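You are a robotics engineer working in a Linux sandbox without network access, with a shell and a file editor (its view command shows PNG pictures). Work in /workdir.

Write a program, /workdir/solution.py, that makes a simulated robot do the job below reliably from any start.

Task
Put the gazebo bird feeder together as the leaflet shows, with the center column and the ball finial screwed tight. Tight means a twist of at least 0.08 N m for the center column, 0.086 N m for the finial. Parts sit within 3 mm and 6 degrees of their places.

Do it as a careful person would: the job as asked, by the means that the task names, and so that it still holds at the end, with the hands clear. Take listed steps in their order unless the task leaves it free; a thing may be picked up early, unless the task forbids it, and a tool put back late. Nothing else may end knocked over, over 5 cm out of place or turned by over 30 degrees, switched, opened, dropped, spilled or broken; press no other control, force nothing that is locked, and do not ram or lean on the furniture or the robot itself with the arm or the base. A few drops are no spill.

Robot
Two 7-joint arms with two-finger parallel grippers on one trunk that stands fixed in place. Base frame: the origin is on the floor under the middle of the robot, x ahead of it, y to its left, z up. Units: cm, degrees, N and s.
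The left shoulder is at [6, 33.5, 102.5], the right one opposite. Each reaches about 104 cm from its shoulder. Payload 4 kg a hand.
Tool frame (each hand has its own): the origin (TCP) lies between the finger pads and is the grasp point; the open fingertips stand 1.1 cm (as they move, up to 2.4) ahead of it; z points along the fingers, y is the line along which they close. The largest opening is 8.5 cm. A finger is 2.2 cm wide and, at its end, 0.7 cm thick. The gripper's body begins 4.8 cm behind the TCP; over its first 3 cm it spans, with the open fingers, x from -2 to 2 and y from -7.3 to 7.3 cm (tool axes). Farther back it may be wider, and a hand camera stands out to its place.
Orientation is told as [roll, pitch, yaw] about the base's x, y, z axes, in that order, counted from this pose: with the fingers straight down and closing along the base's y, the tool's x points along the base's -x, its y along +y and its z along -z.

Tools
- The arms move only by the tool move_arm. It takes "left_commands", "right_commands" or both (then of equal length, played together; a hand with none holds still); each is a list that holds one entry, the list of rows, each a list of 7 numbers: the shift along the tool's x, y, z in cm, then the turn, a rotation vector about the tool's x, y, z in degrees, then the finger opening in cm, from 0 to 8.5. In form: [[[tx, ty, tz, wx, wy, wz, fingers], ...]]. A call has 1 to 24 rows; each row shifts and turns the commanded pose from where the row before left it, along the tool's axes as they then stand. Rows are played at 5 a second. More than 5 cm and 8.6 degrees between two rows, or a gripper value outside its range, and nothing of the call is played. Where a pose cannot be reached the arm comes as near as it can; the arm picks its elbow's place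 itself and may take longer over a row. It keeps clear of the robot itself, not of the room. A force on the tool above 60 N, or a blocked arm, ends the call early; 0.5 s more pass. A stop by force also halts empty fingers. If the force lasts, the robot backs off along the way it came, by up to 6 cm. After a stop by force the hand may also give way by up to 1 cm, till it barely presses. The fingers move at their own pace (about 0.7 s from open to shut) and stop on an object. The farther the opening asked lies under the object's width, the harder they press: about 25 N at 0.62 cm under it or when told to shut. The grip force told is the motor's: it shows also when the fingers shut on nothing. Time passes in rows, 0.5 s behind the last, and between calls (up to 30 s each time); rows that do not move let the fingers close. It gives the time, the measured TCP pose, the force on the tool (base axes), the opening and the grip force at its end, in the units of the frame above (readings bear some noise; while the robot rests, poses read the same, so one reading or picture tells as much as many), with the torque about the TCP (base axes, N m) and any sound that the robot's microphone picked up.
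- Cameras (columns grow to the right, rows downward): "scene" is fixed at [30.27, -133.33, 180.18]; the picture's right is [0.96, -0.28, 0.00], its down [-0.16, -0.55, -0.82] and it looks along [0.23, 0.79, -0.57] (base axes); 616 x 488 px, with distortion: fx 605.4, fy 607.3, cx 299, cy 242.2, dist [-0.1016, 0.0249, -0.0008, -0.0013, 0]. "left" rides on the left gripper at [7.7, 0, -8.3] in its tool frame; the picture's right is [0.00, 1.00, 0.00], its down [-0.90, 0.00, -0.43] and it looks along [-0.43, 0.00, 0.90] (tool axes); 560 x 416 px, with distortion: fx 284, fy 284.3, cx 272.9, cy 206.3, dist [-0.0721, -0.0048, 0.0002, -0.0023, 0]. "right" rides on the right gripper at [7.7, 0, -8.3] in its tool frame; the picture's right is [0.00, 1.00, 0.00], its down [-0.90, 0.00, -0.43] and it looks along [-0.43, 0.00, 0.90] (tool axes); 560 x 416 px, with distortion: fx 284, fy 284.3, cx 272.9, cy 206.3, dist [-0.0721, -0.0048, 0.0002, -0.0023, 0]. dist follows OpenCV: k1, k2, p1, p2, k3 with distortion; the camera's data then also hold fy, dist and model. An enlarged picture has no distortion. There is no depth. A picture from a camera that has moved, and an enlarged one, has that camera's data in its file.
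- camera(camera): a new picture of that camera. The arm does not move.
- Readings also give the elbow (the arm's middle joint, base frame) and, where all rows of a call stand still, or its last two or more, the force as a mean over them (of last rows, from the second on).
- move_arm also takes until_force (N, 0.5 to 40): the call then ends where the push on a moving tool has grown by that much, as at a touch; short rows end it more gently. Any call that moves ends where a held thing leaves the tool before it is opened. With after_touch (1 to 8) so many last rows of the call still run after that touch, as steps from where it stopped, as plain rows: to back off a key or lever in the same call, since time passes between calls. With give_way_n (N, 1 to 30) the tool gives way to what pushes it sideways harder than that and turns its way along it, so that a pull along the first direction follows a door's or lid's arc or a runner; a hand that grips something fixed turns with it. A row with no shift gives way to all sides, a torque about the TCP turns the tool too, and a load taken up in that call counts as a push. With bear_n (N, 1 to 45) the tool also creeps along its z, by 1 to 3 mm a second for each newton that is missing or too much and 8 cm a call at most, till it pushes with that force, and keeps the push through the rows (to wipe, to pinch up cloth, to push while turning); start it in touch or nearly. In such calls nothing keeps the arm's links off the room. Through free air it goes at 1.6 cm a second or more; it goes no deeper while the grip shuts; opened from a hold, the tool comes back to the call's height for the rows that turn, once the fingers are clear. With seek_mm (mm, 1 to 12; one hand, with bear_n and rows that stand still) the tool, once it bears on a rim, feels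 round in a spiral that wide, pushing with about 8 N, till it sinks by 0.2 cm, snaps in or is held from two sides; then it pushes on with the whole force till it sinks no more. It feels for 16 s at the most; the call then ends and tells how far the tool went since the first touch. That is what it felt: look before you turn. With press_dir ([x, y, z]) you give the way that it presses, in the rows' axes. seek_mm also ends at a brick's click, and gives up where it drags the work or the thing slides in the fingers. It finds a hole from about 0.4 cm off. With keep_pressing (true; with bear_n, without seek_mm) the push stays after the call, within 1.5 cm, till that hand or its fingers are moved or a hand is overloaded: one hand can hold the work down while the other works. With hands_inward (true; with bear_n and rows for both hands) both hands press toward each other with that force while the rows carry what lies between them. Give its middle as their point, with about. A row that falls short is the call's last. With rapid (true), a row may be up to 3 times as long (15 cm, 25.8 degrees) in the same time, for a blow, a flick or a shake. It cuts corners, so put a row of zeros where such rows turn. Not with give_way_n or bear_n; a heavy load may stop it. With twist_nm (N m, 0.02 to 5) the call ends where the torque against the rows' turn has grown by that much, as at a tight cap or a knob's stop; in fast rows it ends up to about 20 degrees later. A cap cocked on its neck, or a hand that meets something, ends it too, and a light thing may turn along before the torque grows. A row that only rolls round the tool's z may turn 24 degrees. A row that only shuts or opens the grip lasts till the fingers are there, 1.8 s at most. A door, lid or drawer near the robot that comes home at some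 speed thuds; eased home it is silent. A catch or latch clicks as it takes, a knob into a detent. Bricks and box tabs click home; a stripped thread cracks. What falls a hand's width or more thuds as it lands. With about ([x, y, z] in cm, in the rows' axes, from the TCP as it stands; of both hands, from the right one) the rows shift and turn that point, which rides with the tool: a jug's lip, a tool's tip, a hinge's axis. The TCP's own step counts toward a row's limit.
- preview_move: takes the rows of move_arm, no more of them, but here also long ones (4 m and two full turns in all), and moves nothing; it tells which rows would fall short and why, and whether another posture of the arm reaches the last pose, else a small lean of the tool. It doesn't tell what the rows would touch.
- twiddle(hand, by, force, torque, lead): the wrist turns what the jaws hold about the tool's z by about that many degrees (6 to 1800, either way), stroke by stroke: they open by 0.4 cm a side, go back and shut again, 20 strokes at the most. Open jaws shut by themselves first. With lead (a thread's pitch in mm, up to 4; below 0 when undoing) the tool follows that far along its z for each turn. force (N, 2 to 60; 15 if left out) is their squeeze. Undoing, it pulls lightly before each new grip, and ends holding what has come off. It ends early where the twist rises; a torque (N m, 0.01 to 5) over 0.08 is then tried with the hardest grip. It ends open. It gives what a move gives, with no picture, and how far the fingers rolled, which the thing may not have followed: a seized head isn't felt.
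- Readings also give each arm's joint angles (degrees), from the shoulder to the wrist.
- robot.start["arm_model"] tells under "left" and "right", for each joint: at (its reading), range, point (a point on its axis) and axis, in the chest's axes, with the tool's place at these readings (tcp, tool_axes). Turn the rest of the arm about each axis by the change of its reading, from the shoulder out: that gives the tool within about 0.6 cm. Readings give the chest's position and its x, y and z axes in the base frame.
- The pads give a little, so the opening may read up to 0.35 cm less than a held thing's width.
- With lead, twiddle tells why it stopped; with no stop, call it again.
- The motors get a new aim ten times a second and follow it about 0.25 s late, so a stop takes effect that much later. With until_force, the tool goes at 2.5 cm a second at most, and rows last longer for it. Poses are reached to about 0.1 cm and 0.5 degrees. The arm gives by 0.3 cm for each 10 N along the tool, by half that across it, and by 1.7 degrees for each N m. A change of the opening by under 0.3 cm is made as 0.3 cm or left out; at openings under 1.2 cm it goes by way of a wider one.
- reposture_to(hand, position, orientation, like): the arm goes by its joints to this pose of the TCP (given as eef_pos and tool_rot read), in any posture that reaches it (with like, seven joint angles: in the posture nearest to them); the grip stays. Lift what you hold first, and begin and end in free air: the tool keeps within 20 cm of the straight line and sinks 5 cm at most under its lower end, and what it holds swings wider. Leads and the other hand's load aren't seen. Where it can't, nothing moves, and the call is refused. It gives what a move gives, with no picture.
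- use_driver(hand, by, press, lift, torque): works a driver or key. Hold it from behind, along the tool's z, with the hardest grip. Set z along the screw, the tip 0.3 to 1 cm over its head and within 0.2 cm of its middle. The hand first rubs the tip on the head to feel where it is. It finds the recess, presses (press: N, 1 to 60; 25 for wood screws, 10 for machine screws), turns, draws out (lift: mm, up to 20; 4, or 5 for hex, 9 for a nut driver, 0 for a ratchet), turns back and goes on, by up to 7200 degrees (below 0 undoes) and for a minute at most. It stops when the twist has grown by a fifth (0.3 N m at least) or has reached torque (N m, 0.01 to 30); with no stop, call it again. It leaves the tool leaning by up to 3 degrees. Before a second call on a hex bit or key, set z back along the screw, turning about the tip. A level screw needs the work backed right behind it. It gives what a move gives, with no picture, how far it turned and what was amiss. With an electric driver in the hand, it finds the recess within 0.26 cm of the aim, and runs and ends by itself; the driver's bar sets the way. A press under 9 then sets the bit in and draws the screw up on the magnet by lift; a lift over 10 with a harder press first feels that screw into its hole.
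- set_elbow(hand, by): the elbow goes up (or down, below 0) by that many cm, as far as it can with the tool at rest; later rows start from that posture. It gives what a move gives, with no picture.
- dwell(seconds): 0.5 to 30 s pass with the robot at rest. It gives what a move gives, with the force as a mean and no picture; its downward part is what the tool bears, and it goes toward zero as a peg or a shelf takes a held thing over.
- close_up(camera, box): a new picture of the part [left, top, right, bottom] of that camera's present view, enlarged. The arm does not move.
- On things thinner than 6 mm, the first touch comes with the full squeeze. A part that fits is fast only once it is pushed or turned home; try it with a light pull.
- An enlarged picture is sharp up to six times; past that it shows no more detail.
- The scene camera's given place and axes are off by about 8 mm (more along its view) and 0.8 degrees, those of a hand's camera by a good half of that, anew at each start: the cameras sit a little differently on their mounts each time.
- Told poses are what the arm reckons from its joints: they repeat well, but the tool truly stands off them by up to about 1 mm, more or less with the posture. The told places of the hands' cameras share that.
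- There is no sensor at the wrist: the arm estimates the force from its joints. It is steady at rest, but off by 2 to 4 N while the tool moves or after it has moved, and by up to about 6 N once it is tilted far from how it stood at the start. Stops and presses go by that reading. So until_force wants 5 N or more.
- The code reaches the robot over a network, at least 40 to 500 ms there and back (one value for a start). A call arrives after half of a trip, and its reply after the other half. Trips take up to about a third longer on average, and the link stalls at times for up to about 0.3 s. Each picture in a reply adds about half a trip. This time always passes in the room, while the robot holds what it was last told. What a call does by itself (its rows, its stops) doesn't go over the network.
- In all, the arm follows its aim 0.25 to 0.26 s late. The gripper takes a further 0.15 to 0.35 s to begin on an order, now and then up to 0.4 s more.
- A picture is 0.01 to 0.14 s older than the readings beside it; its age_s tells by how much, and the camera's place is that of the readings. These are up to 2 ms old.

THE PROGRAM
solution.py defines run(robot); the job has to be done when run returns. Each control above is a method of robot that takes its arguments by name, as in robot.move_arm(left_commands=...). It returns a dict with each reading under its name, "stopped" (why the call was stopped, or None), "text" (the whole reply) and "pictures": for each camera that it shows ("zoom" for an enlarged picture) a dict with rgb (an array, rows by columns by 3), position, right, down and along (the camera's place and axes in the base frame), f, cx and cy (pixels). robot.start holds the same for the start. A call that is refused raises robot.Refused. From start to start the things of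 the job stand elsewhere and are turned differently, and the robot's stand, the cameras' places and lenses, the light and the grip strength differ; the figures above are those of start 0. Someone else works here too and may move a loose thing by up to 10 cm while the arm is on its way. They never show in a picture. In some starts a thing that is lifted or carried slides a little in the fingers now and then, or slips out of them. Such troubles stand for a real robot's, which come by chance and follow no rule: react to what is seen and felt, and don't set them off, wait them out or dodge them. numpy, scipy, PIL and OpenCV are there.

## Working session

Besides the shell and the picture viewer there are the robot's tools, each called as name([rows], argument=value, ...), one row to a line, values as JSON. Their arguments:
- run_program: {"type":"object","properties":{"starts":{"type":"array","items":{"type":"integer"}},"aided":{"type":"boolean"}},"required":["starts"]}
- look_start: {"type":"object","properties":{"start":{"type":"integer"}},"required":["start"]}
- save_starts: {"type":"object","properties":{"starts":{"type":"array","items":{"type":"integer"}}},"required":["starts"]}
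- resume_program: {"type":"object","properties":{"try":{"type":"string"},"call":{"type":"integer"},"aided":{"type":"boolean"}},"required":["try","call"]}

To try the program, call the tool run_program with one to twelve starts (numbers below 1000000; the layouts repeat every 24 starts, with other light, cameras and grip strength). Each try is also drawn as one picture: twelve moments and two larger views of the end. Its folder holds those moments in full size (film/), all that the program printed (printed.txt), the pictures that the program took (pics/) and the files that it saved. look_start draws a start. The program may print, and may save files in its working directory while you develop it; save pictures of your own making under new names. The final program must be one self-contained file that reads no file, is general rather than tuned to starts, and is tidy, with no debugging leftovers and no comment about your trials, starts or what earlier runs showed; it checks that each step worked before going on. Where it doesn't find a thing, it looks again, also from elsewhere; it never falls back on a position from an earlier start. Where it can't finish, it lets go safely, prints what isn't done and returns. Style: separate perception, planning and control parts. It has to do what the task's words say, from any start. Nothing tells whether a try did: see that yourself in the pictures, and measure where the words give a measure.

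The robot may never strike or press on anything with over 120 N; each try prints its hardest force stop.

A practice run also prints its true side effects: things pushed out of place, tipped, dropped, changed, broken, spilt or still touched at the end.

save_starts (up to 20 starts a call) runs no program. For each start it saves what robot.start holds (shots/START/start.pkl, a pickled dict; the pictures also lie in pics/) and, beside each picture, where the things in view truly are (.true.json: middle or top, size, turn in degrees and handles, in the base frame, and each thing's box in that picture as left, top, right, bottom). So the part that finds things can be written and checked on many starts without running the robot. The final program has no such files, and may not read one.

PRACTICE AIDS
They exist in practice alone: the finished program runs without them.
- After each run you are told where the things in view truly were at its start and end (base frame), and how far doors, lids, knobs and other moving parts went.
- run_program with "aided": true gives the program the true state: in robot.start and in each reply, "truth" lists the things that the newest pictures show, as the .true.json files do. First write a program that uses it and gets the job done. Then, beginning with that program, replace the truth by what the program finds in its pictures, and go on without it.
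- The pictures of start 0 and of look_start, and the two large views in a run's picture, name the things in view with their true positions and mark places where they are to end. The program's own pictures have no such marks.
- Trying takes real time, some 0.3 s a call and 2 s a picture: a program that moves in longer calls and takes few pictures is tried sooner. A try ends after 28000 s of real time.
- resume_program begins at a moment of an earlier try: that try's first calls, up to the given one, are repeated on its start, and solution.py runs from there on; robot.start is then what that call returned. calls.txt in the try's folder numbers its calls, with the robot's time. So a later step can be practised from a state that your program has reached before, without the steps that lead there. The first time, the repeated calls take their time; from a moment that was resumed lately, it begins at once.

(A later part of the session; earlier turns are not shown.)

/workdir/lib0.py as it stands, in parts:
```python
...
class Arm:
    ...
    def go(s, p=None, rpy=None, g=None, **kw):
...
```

View /workdir/runs/002_start0/film.png

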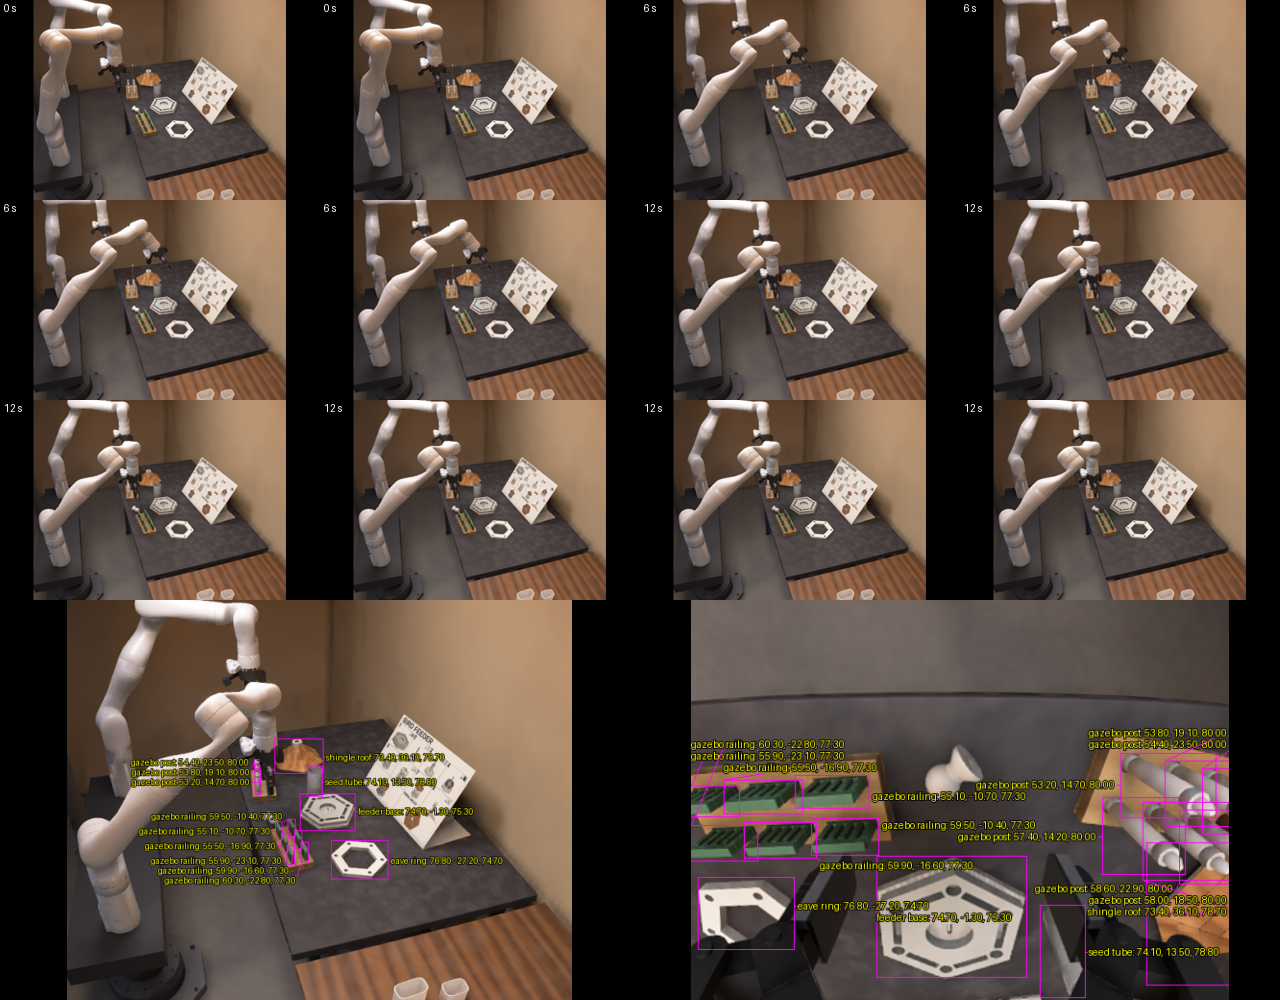

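```bash
cd /workdir; cat > mont.py <<'EOF'
import sys
from PIL import Image
out=sys.argv[1]; cols=int(sys.argv[2]); scale=float(sys.argv[3]); rot=int(sys.argv[4])
ims=[Image.open(f).convert('RGB') for f in sys.argv[5:]]
ims=[m.rotate(rot).resize((int(m.width*scale),int(m.height*scale)),Image.LANCZOS) for m in ims]
W=max(m.width for m in ims);H=max(m.height for m in ims)
o=Image.new('RGB',(W*cols,H*((len(ims)+cols-1)//cols)))
for i,m in enumerate(ims): o.paste(m,((i%cols)*W,(i//cols)*H))
o.save(out)
EOF
P=runs/002_start0/pics; python3 mont.py m1.png 3 1 180 $P/003_right.png $P/006_right.png $P/007_zoom.png $P/010_right.png $P/012_right.png $P/015_left.png
```

```text
(no output)
```

View /workdir/m1.png

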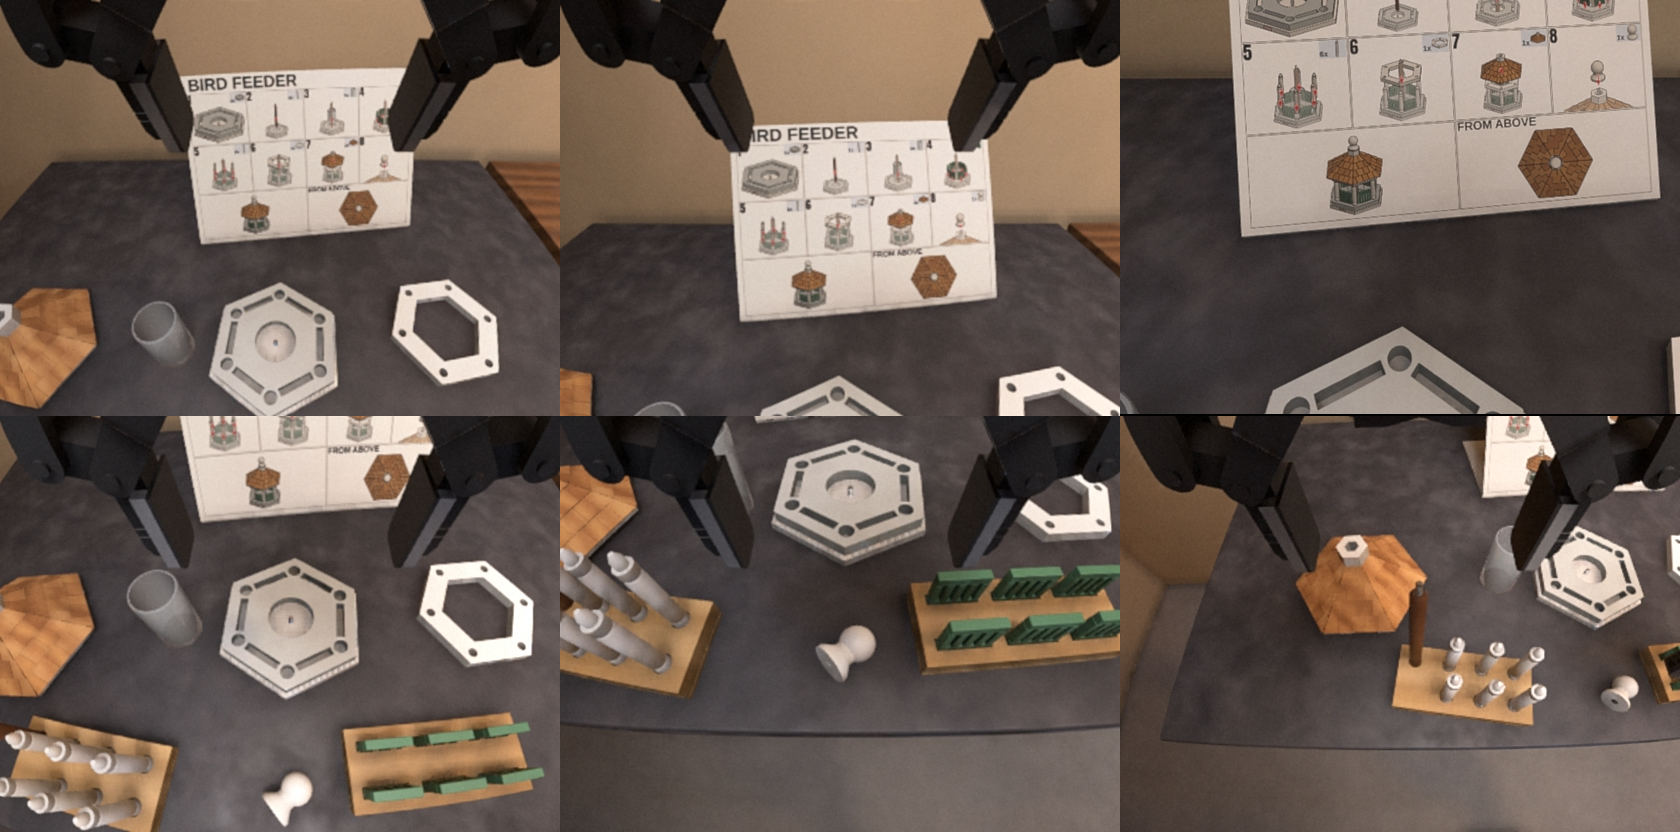

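```bash
cd /workdir; cat >> lib0.py <<'EOF'
def proj(pic, P):
    d = np.atleast_2d(P) - pic['position']
    z = d @ pic['along']; x = d @ pic['right']/z; y = d @ pic['down']/z
    if 'dist' in pic:
        k1,k2,p1,p2,k3 = pic['dist']; r2=x*x+y*y; k=1+k1*r2+k2*r2*r2+k3*r2**3
        x,y = x*k+2*p1*x*y+p2*(r2+2*x*x), y*k+p1*(r2+2*y*y)+2*p2*x*y
    return np.stack([pic['f']*x+pic['cx'], pic.get('fy',pic['f'])*y+pic['cy']],-1)
def zoom(robot, cam, pic, P, half):
    u,v = proj(pic,np.array(P,float))[0]
    h = half*pic['f']/((np.array(P)-pic['position'])@pic['along'])
    box=[max(0,u-h*1.35),max(0,v-h),min(pic['rgb'].shape[1],u+h*1.35),min(pic['rgb'].shape[0],v+h)]
    try:
        r=robot.close_up(camera=cam,box=[int(round(b)) for b in box]); print('zoom',P,r['text'][:20])
        return r['pictures']['zoom']
    except robot.Refused as e: print('refused',e,box)
EOF
cat lib0.py > solution.py; cat >> solution.py <<'EOF'
def run(robot):
    L=Arm(robot,'left',None); Rr=Arm(robot,'right',None)
    def cam(n): return robot.camera(camera=n)['pictures'][n]
    r=L.go([42,35,110])
    r=Rr.go([76,-3,108],[0,-35,0])
    r=Rr.go([88,-3,101],[0,-35,0])
    p=cam('right')
    for box in ([280,190,450,320],[110,190,280,320],[280,110,450,240],[110,110,280,240],[280,20,450,150],[110,20,280,150]):
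        r=robot.close_up(camera='right',box=box)
    Rr.go([72,-1.3,88],[0,-10,0]); p=cam('right')
    zoom(robot,'right',p,[74.7,-1.3,76.6],10)
    zoom(robot,'right',p,[74.7,-1.3,76.6],3)
    Rr.go([60,-1.3,90],[0,-30,0]); p=cam('right')
    zoom(robot,'right',p,[74.7,-1.3,76.6],8)
    zoom(robot,'right',p,[74.1,13.5,78.8],7)
    Rr.go([54,-1,84],[0,0,0]); p=cam('right')
    zoom(robot,'right',p,[54.5,-1,75.5],3.5)
    Rr.go([44,-1,82],[0,-40,0]); p=cam('right')
    zoom(robot,'right',p,[54.5,-1,75.5],3.5)
    Rr.go([44,-17,82],[0,-50,0]); p=cam('right')
    zoom(robot,'right',p,[55.5,-16.9,77.3],4)
    Rr.go([44,-25,100],[0,0,0])
    Rr.go([74,-27,88],[0,0,0]); p=cam('right')
    zoom(robot,'right',p,[76.8,-27.2,75.4],9)
    Rr.go([50,-35,105],[0,0,0])
    L.go([40,24,90],[0,-55,0]); p=cam('left')
    zoom(robot,'left',p,[53.8,19.1,80],7)
    zoom(robot,'left',p,[53.8,19.1,84.5],2)
    zoom(robot,'left',p,[59.2,27.3,84],12)
    zoom(robot,'left',p,[59.2,27.3,93],3)
    L.go([40,40,105],[0,-20,0])
    L.go([62,40,100],[0,-20,0]); p=cam('left')
    zoom(robot,'left',p,[73.4,36.1,78.7],10)
    L.go([74,36,92],[0,0,0]); p=cam('left')
    zoom(robot,'left',p,[73.4,36.1,83],3)
    L.go([78,36,94],[0,10,0]); p=cam('left')
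    zoom(robot,'left',p,[73.4,36.1,83],3)
EOF
```

```text
(no output)
```

run_program(starts=[0], aided=true)

```text
start 0: the program ran to its end; ended at 45 s after 48 calls; force stops 0; side effects: none; picture: runs/003_start0/film.png
truly, at the start (base frame, cm): feeder base middle [74.7, -1.3, 75.3], turned 176.0 degrees; gazebo post middle [54.4, 23.5, 80.0], turned -98.0 degrees; gazebo post middle [53.8, 19.1, 80.0], turned -98.0 degrees; gazebo post middle [53.2, 14.7, 80.0], turned -98.0 degrees; shingle roof middle [73.4, 36.1, 78.7], turned -88.0 degrees; gazebo post middle [58.6, 22.9, 80.0], turned -98.0 degrees; gazebo post middle [58.0, 18.5, 80.0], turned -98.0 degrees; gazebo post middle [57.4, 14.2, 80.0], turned -98.0 degrees; eave ring middle [76.8, -27.2, 74.7], turned 37.0 degrees; seed tube middle [74.1, 13.5, 78.8], turned 118.0 degrees; gazebo railing middle [55.1, -10.7, 77.3], turned -86.0 degrees; gazebo railing middle [55.5, -16.9, 77.3], turned -86.0 degrees; gazebo railing middle [55.9, -23.1, 77.3], turned -86.0 degrees; gazebo railing middle [59.5, -10.4, 77.3], turned -86.0 degrees; gazebo railing middle [59.9, -16.6, 77.3], turned -86.0 degrees; gazebo railing middle [60.3, -22.8, 77.3], turned -86.0 degrees
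truly, at the end (base frame, cm): feeder base middle [74.7, -1.3, 75.3], turned 176.0 degrees; gazebo post middle [54.4, 23.5, 80.0], turned -98.0 degrees; gazebo post middle [53.8, 19.1, 80.0], turned -98.0 degrees; gazebo post middle [53.2, 14.7, 80.0], turned -98.0 degrees; shingle roof middle [73.4, 36.1, 78.7], turned -88.0 degrees; gazebo post middle [58.6, 22.9, 80.0], turned -98.0 degrees; gazebo post middle [58.0, 18.5, 80.0], turned -98.0 degrees; gazebo post middle [57.4, 14.2, 80.0], turned -98.0 degrees; eave ring middle [76.8, -27.2, 74.7], turned 37.0 degrees; seed tube middle [74.1, 13.5, 78.8], turned 118.0 degrees; gazebo railing middle [55.1, -10.7, 77.3], turned -86.0 degrees; gazebo railing middle [55.5, -16.9, 77.3], turned -86.0 degrees; gazebo railing middle [55.9, -23.1, 77.3], turned -86.0 degrees; gazebo railing middle [59.5, -10.4, 77.3], turned -86.0 degrees; gazebo railing middle [59.9, -16.6, 77.3], turned -86.0 degrees; gazebo railing middle [60.3, -22.8, 77.3], turned -86.0 degrees
 132.8]
right -> [ 88.  -3. 101.] [0, -35, 0] got [86.34, -3.18, 101.82] [0.1, -35.2, -0.2] None [25.3, 70.7, -36.6, 1.1, 51.5, 76.6, 154.5]
right -> [72.  -1.3 88. ] [0, -10, 0] got [70.44, -1.54, 88.95] [0.0, -10.5, -0.2] None [17.0, 62.8, -39.8, 40.6, 42.1, 76.6, 136.8]
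zoom [74.7, -1.3, 76.6] 1.60 times; it has a
zoom [74.7, -1.3, 76.6] 5.57 times; it has a
right -> [60.  -1.3 90. ] [0, -30, 0] got [58.49, -1.34, 90.74] [0.0, -30.3, 0.1] None [27.7, 36.7, -20.2, 93.1, 53.6, 40.4, 99.5]
zoom [74.7, -1.3, 76.6] 2.89 times; it has a
zoom [74.1, 13.5, 78.8] 2.89 times; it has a
right -> [54. -1. 84.] [0, 0, 0] got [52.44, -1.03, 84.75] [0.1, -0.2, 0.2] None [16.4, 50.1, -35.3, 76.3, 30.1, 62.7, 124.6]
zoom [54.5, -1, 75.5] 4.11 times; it has a
right -> [44. -1. 82.] [0, -40, 0] got [42.48, -1.08, 82.74] [0.1, -40.1, 0.0] None [58.5, 37.4, -5.4, 123.1, 92.9, 38.0, 31.7]
zoom [54.5, -1, 75.5] 5.10 times; it has a
right -> [ 44. -17.  82.] [0, -50, 0] got [42.47, -13.16, 82.67] [-0.1, -47.8, 0.2] None [39.3, 42.8, -22.1, 144.9, 121.1, 63.3, 4.2]
zoom [55.5, -16.9, 77.3] 4.45 times; it has a
right -> [ 44. -25. 100.] [0, 0, 0] got [43.19, -21.18, 100.57] [0.2, 2.0, -0.1] None [-23.6, 24.6, -57.9, 95.5, 20.3, 73.5, 141.6]
right -> [ 74. -27.  88.] [0, 0, 0] got [72.72, -23.17, 87.65] [0.2, 1.9, -0.1] None [-1.3, 66.7, -41.9, 33.2, 37.0, 89.3, 159.8]
zoom [76.8, -27.2, 75.4] 1.81 times; it has a
right -> [ 50. -35. 105.] [0, 0, 0] got [49.33, -31.17, 105.36] [0.2, 2.0, -0.1] None [-32.5, 28.2, -56.0, 80.8, 22.3, 84.8, 156.9]
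left -> [40. 24. 90.] [0, -55, 0] got [40.64, 27.38, 96.21] [-0.2, -37.9, 0.2] None [-134.9, 5.3, -149.5, 143.9, 73.2, 11.6, 96.9]
zoom [53.8, 19.1, 80] 2.98 times; it has a
zoom [53.8, 19.1, 84.5] 8.88 times; it has a
zoom [59.2, 27.3, 84] 1.93 times; it has a
zoom [59.2, 27.3, 93] 6.83 times; it has a
left -> [ 40.  40. 105.] [0, -20, 0] got [44.96, 43.4, 110.47] [0.0, -3.0, -0.2] None [-65.2, 25.7, -77.0, 82.9, 25.5, 87.8, 170.2]
left -> [ 62.  40. 100.] [0, -20, 0] got [64.57, 43.44, 99.34] [0.2, -3.1, -0.1] None [-33.5, 51.2, -61.3, 57.7, 44.0, 88.0, 165.8]
zoom [73.4, 36.1, 78.7] 2.32 times; it has a
left -> [74. 36. 92.] [0, 0, 0] got [70.05, 41.01, 92.53] [0.1, 9.0, -0.1] None [-14.2, 72.2, -75.3, 19.1, 69.7, 111.1, 175.1]
zoom [73.4, 36.1, 83] 4.94 times; it has a
left -> [78. 36. 94.] [0, 10, 0] got [70.06, 41.01, 92.55] [0.0, 9.0, -0.1] None [-14.2, 72.2, -75.3, 19.1, 69.7, 111.1, 175.1]
zoom [73.4, 36.1, 83] 4.95 times; it has a
```

```bash
cd /workdir; P=runs/003_start0/pics; ls $P/*.png | xargs -n1 basename | tr '\n' ' '; python3 mont.py m1.png 3 1 180 $(ls $P/*zoom.png | head -6); python3 mont.py m2.png 3 1 180 $(ls $P/*zoom.png | tail -n +7 | head -9); python3 mont.py m3.png 3 1 180 $(ls $P/*zoom.png | tail -n +16)
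```

```text
000_left.png 000_right.png 000_scene.png 005_right.png 006_zoom.png 007_zoom.png 008_zoom.png 009_zoom.png 010_zoom.png 011_zoom.png 013_right.png 014_zoom.png 015_zoom.png 018_right.png 019_zoom.png 020_zoom.png 022_right.png 023_zoom.png 026_right.png 027_zoom.png 029_right.png 030_zoom.png 034_right.png 035_zoom.png 039_left.png 040_zoom.png 041_zoom.png 042_zoom.png 043_zoom.png 047_left.png 048_zoom.png 051_left.png 052_zoom.png 054_left.png 055_zoom.png 
```

View /workdir/m1.png

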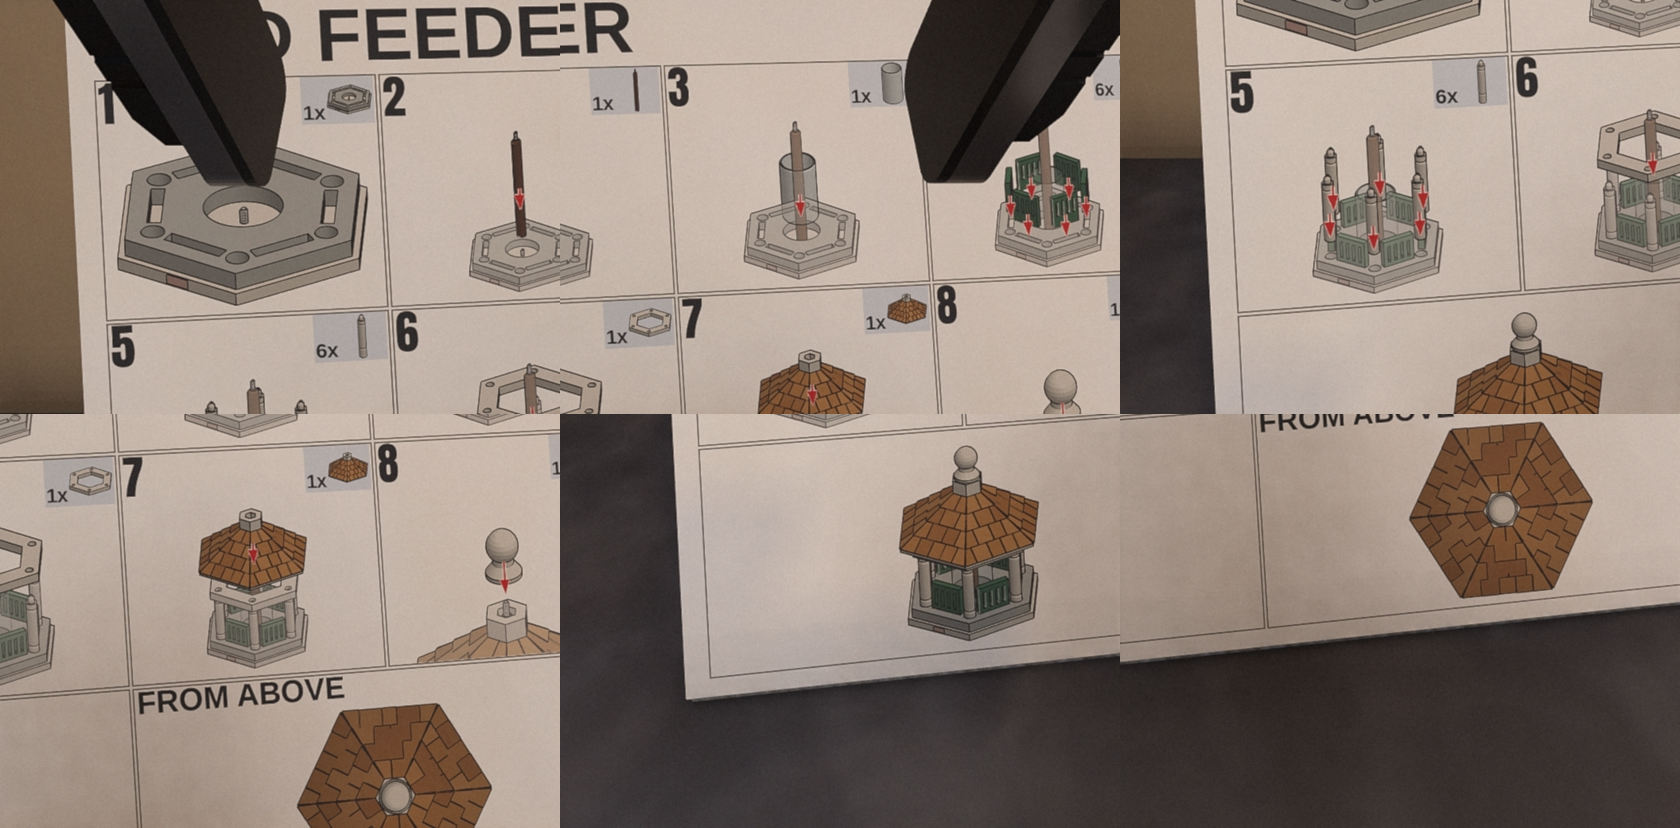

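View /workdir/m2.png

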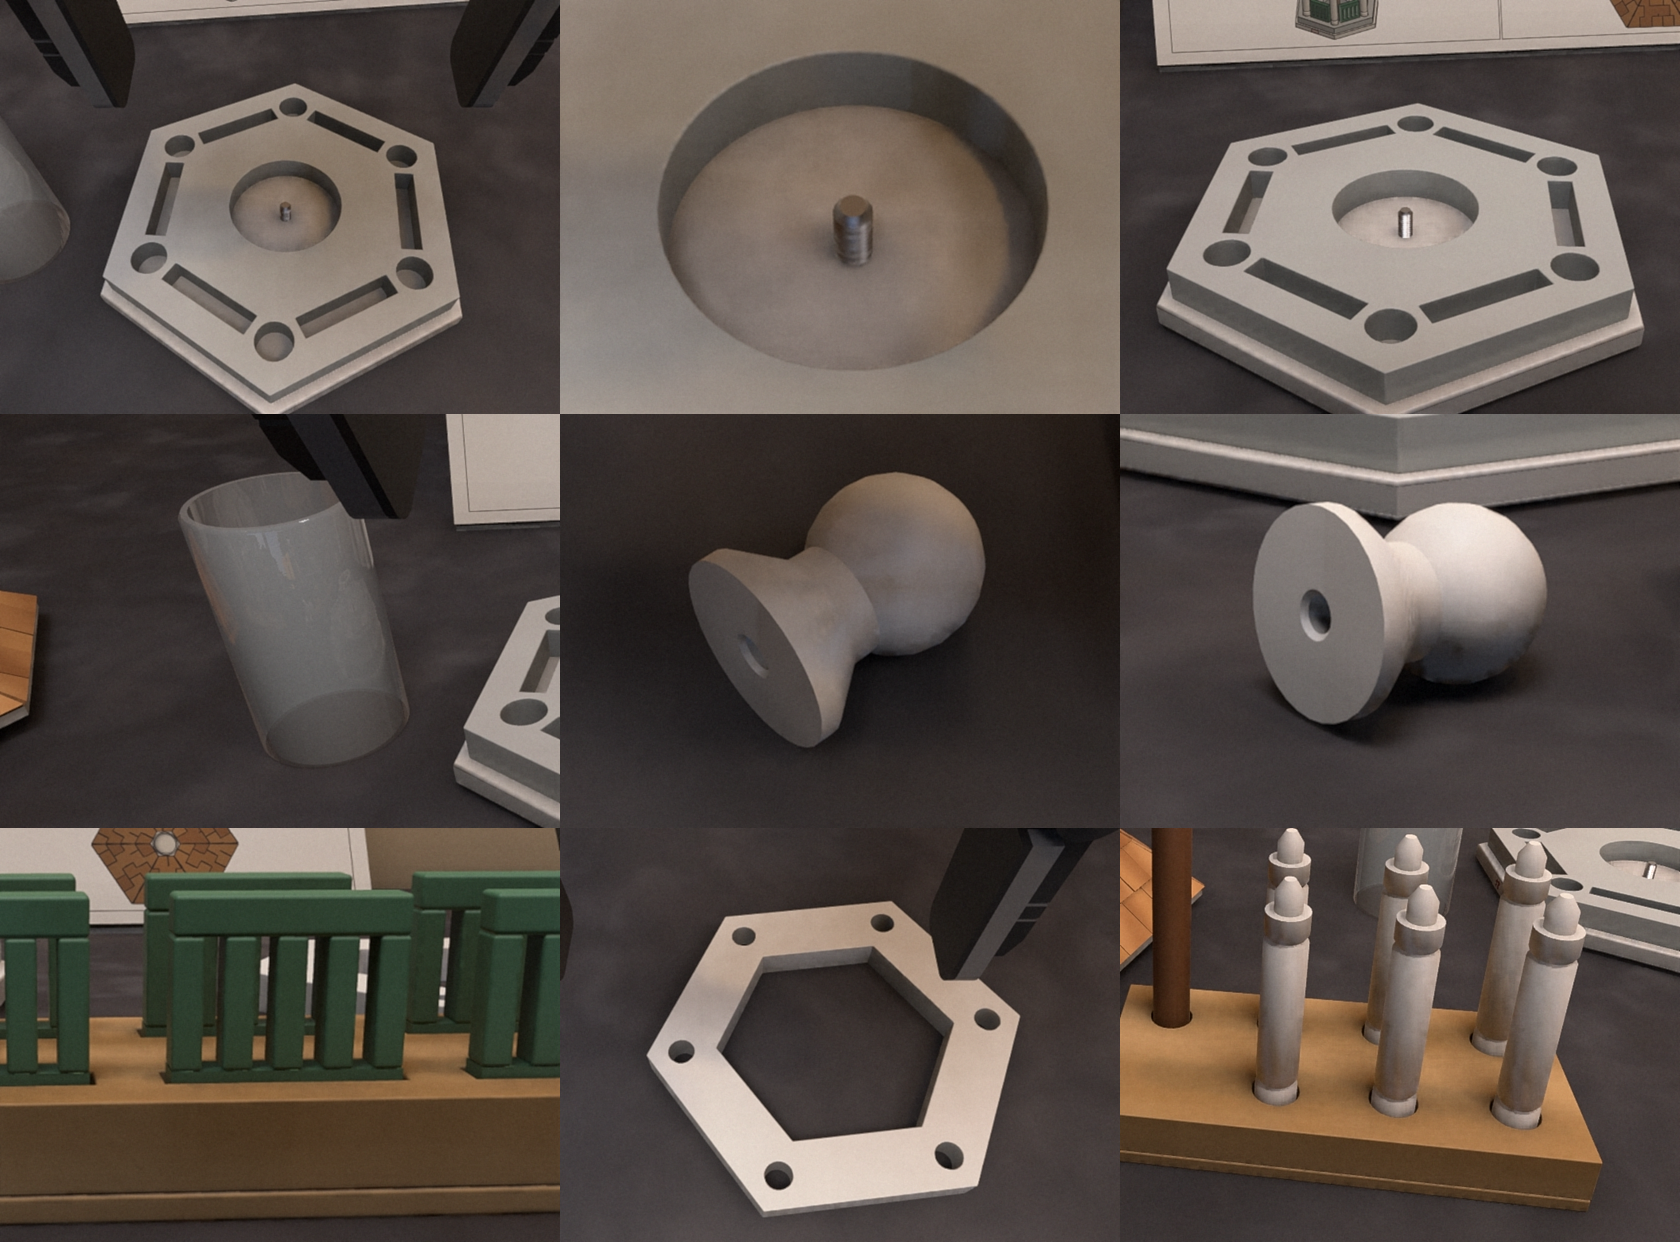

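View /workdir/m3.png

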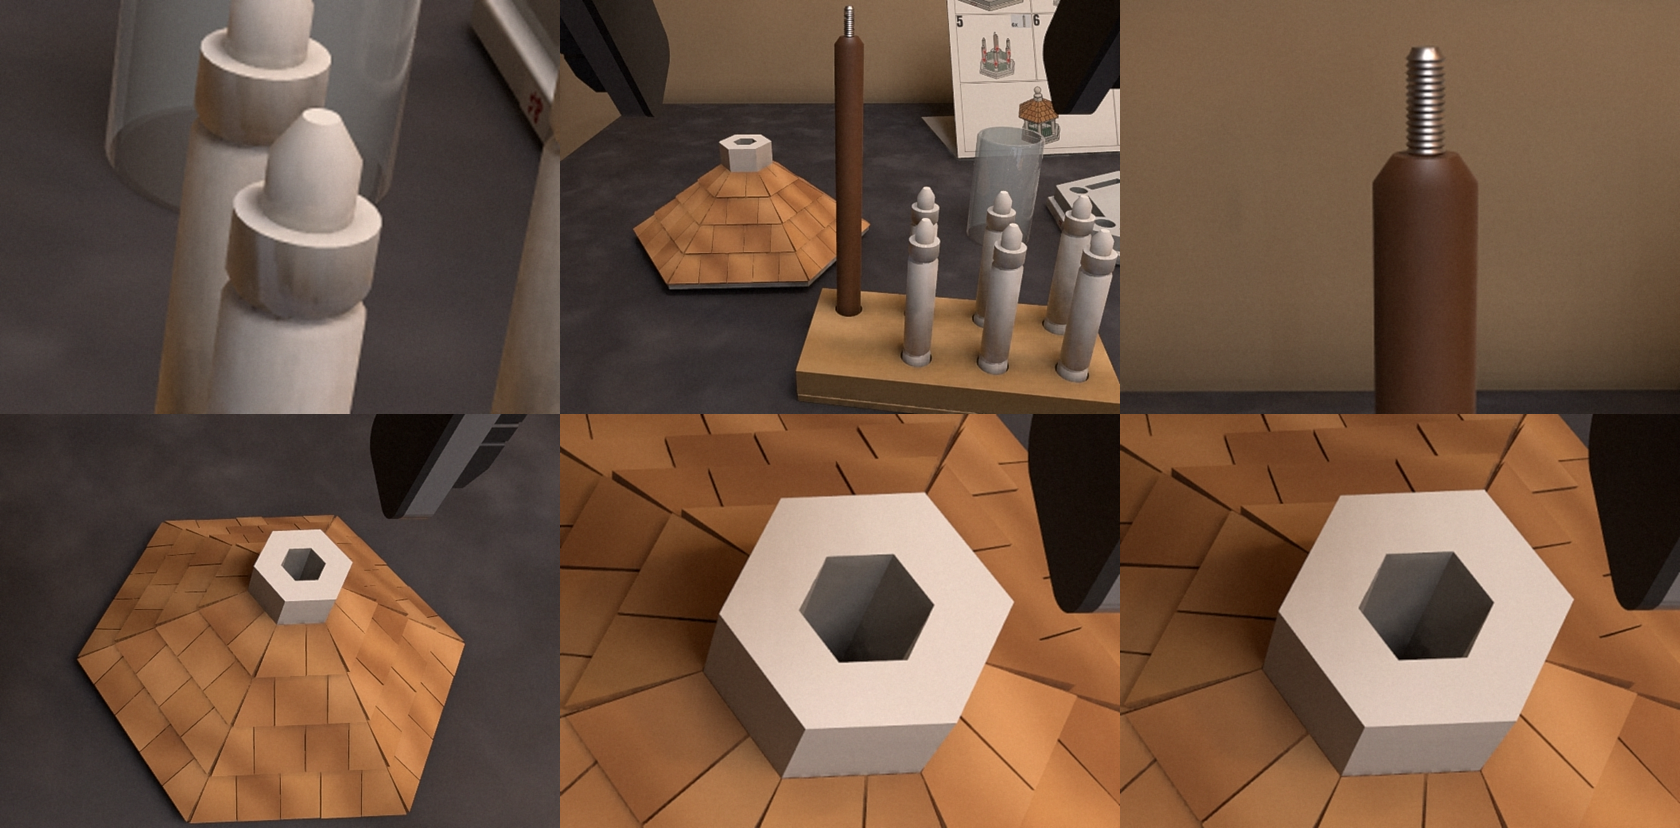

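```bash
cd /workdir; cat > tr.py <<'EOF'
import json, pickle, numpy as np
def truth(i):
    seen={}
    for c in ['scene','left','right']:
        d=json.load(open(f'shots/{i}/pics/000_{c}.true.json'))
        for t in d['things']:
            seen[(t['name'],tuple(t.get('centre',t.get('top'))))]=t
    return list(seen.values())
if __name__=='__main__':
  for i in range(12):
    T=truth(i); s=pickle.load(open(f'shots/{i}/start.pkl','rb'))
    o=[]
    for n in sorted(set(t['name'] for t in T)):
        tt=[t for t in T if t['name']==n]
        c=np.mean([t['centre'] for t in tt],0).round(1)
        o.append(f"{n.split()[-1]}{len(tt)} {c[0]},{c[1]} z{tt[0]['foot_top_z']} y{tt[0]['yaw']:.0f}")
    print(i,' | '.join(o)); print('     ',s['left_eef_pos'],s['right_eef_pos'],s['chest position'],s['pictures']['left']['f'],s['pictures']['left']['rgb'].shape,s['pictures']['scene']['position'], set(tuple(t['size']) for t in T)==set(tuple(t['size']) for t in truth(0)))
EOF
python3 tr.py; python3 mont.py m1.png 4 0.75 180 $(for i in 1 2 3 4 5 6 7 8 9 10 11; do echo shots/$i/pics/000_left.png shots/$i/pics/000_right.png; done)
```

```text
0 ring1 76.8,-27.2 z[74.0, 75.4] y37 | base1 74.7,-1.3 z[74.0, 76.6] y176 | post6 55.9,18.8 z[74.6, 85.4] y-98 | railing6 57.7,-16.8 z[74.6, 80.0] y-86 | tube1 74.1,13.5 z[74.0, 83.6] y118 | roof1 73.4,36.1 z[74.0, 83.4] y-88
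      [42.39, 17.85, 106.34] [42.15, -18.49, 107.02] [0.0, 0.01, 102.48] 284.0 (416, 560, 3) [  30.27 -133.33  180.18] True
1 ring1 68.3,-48.5 z[74.0, 75.4] y-15 | base1 76.0,-10.3 z[74.0, 76.6] y-173 | post6 55.0,14.8 z[74.6, 85.4] y-93 | railing6 56.7,-23.7 z[74.6, 80.0] y-103 | tube1 70.2,-33.7 z[74.0, 83.6] y-8 | roof1 76.3,20.5 z[74.0, 83.4] y20
      [44.81, 10.19, 108.1] [43.89, -32.08, 105.37] [-0.01, 0.01, 102.46] 284.0 (416, 560, 3) [ 40.05  58.96 156.75] True
2 ring1 77.0,-32.6 z[74.0, 75.4] y169 | base1 70.8,5.5 z[74.0, 76.6] y-90 | post6 58.9,26.6 z[74.6, 85.4] y-109 | railing6 59.0,-24.4 z[74.6, 80.0] y-82 | tube1 73.2,-12.5 z[74.0, 83.6] y-176 | roof1 79.7,29.6 z[74.0, 83.4] y1
      [49.86, 21.64, 103.76] [42.91, -16.55, 111.35] [0.01, 0.01, 102.47] 284.0 (416, 560, 3) [ 47.82 -53.09 169.22] True
3 ring1 77.8,-33.6 z[74.0, 75.4] y161 | base1 68.1,0.2 z[74.0, 76.6] y-94 | post6 58.2,24.6 z[74.6, 85.4] y-96 | railing6 55.3,-25.0 z[74.6, 80.0] y-98 | tube1 84.0,-17.6 z[74.0, 83.6] y-40 | roof1 76.4,24.5 z[74.0, 83.4] y2
      [50.34, 20.47, 100.79] [48.23, -25.03, 106.69] [0.01, -0.01, 102.47] 284.0 (416, 560, 3) [ 21.52  89.87 223.63] True
4 ring1 78.5,-26.7 z[74.0, 75.4] y174 | base1 73.2,0.0 z[74.0, 76.6] y-82 | post6 56.9,21.9 z[74.6, 85.4] y-103 | railing6 56.8,-19.4 z[74.6, 80.0] y-87 | tube1 54.8,7.8 z[74.0, 83.6] y-76 | roof1 76.6,27.8 z[74.0, 83.4] y91
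      [40.7, 21.39, 111.17] [49.92, -21.49, 103.64] [-0.01, -0.01, 102.47] 284.0 (416, 560, 3) [  1.88 126.5  181.96] True
5 ring1 73.8,-31.3 z[74.0, 75.4] y93 | base1 71.6,5.1 z[74.0, 76.6] y-1 | post6 56.5,27.4 z[74.6, 85.4] y-79 | railing6 56.7,-19.3 z[74.6, 80.0] y-76 | tube1 77.6,-15.4 z[74.0, 83.6] y-160 | roof1 84.6,35.6 z[74.0, 83.4] y-50
      [48.67, 24.21, 104.24] [42.53, -17.54, 108.27] [0.01, -0.02, 102.47] 284.0 (416, 560, 3) [ 39.4  -72.57 152.34] True
6 ring1 72.5,-24.4 z[74.0, 75.4] y175 | base1 74.9,10.7 z[74.0, 76.6] y172 | post6 55.1,29.5 z[74.6, 85.4] y-90 | railing6 56.2,-6.2 z[74.6, 80.0] y-89 | tube1 69.9,-7.2 z[74.0, 83.6] y109 | roof1 78.0,44.6 z[74.0, 83.4] y-99
      [45.6, 29.59, 104.8] [44.45, -11.8, 110.09] [-0.01, 0.01, 102.49] 284.0 (416, 560, 3) [ 41.4  -63.17 147.69] True
7 ring1 78.8,-29.2 z[74.0, 75.4] y-163 | base1 72.6,7.0 z[74.0, 76.6] y86 | post6 61.1,28.4 z[74.6, 85.4] y-90 | railing6 60.5,-18.0 z[74.6, 80.0] y-79 | tube1 73.9,-13.6 z[74.0, 83.6] y52 | roof1 88.5,39.7 z[74.0, 83.4] y111
      [49.89, 21.5, 105.78] [50.32, -20.55, 104.3] [-0.01, 0.01, 102.47] 284.0 (416, 560, 3) [ 64.57 -77.27 148.75] True
8 ring1 81.8,-30.2 z[74.0, 75.4] y-20 | base1 68.9,10.4 z[74.0, 76.6] y-87 | post6 56.0,33.4 z[74.6, 85.4] y-98 | railing6 58.2,-16.1 z[74.6, 80.0] y-103 | tube1 70.6,-9.7 z[74.0, 83.6] y-70 | roof1 74.9,49.5 z[74.0, 83.4] y75
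      [47.06, 27.23, 108.26] [43.76, -14.09, 109.72] [0.0, 0.0, 102.48] 284.0 (416, 560, 3) [ 15.2   93.09 131.58] True
9 ring1 78.8,-41.9 z[74.0, 75.4] y68 | base1 79.9,-5.3 z[74.0, 76.6] y178 | post6 59.0,3.8 z[74.6, 85.4] y-83 | railing6 61.5,-28.9 z[74.6, 80.0] y-85 | tube1 73.7,-21.9 z[74.0, 83.6] y103 | roof1 68.6,32.1 z[74.0, 83.4] y72
      [43.95, 13.33, 108.22] [40.44, -21.93, 108.9] [-0.03, -0.01, 102.48] 284.0 (416, 560, 3) [ 48.41  55.29 166.58] True
10 ring1 78.2,-29.6 z[74.0, 75.4] y0 | base1 71.8,8.9 z[74.0, 76.6] y178 | post6 59.4,32.6 z[74.6, 85.4] y-62 | railing6 55.5,-14.6 z[74.6, 80.0] y-86 | tube1 77.9,-13.9 z[74.0, 83.6] y-142 | roof1 81.0,48.1 z[74.0, 83.4] y-175
      [47.94, 25.67, 101.54] [52.62, -13.45, 100.8] [-0.02, 0.0, 102.47] 284.0 (416, 560, 3) [ 25.95  86.95 150.02] True
11 ring1 77.6,-33.8 z[74.0, 75.4] y-157 | base1 74.5,7.8 z[74.0, 76.6] y-175 | post6 55.5,26.6 z[74.6, 85.4] y-94 | railing6 56.0,-19.7 z[74.6, 80.0] y-81 | tube1 76.7,-8.0 z[74.0, 83.6] y-30 | roof1 76.9,36.7 z[74.0, 83.4] y-60
      [49.96, 21.38, 104.42] [51.53, -17.26, 100.95] [0.0, -0.0, 102.48] 284.0 (416, 560, 3) [ 21.36  61.96 159.94] True
```

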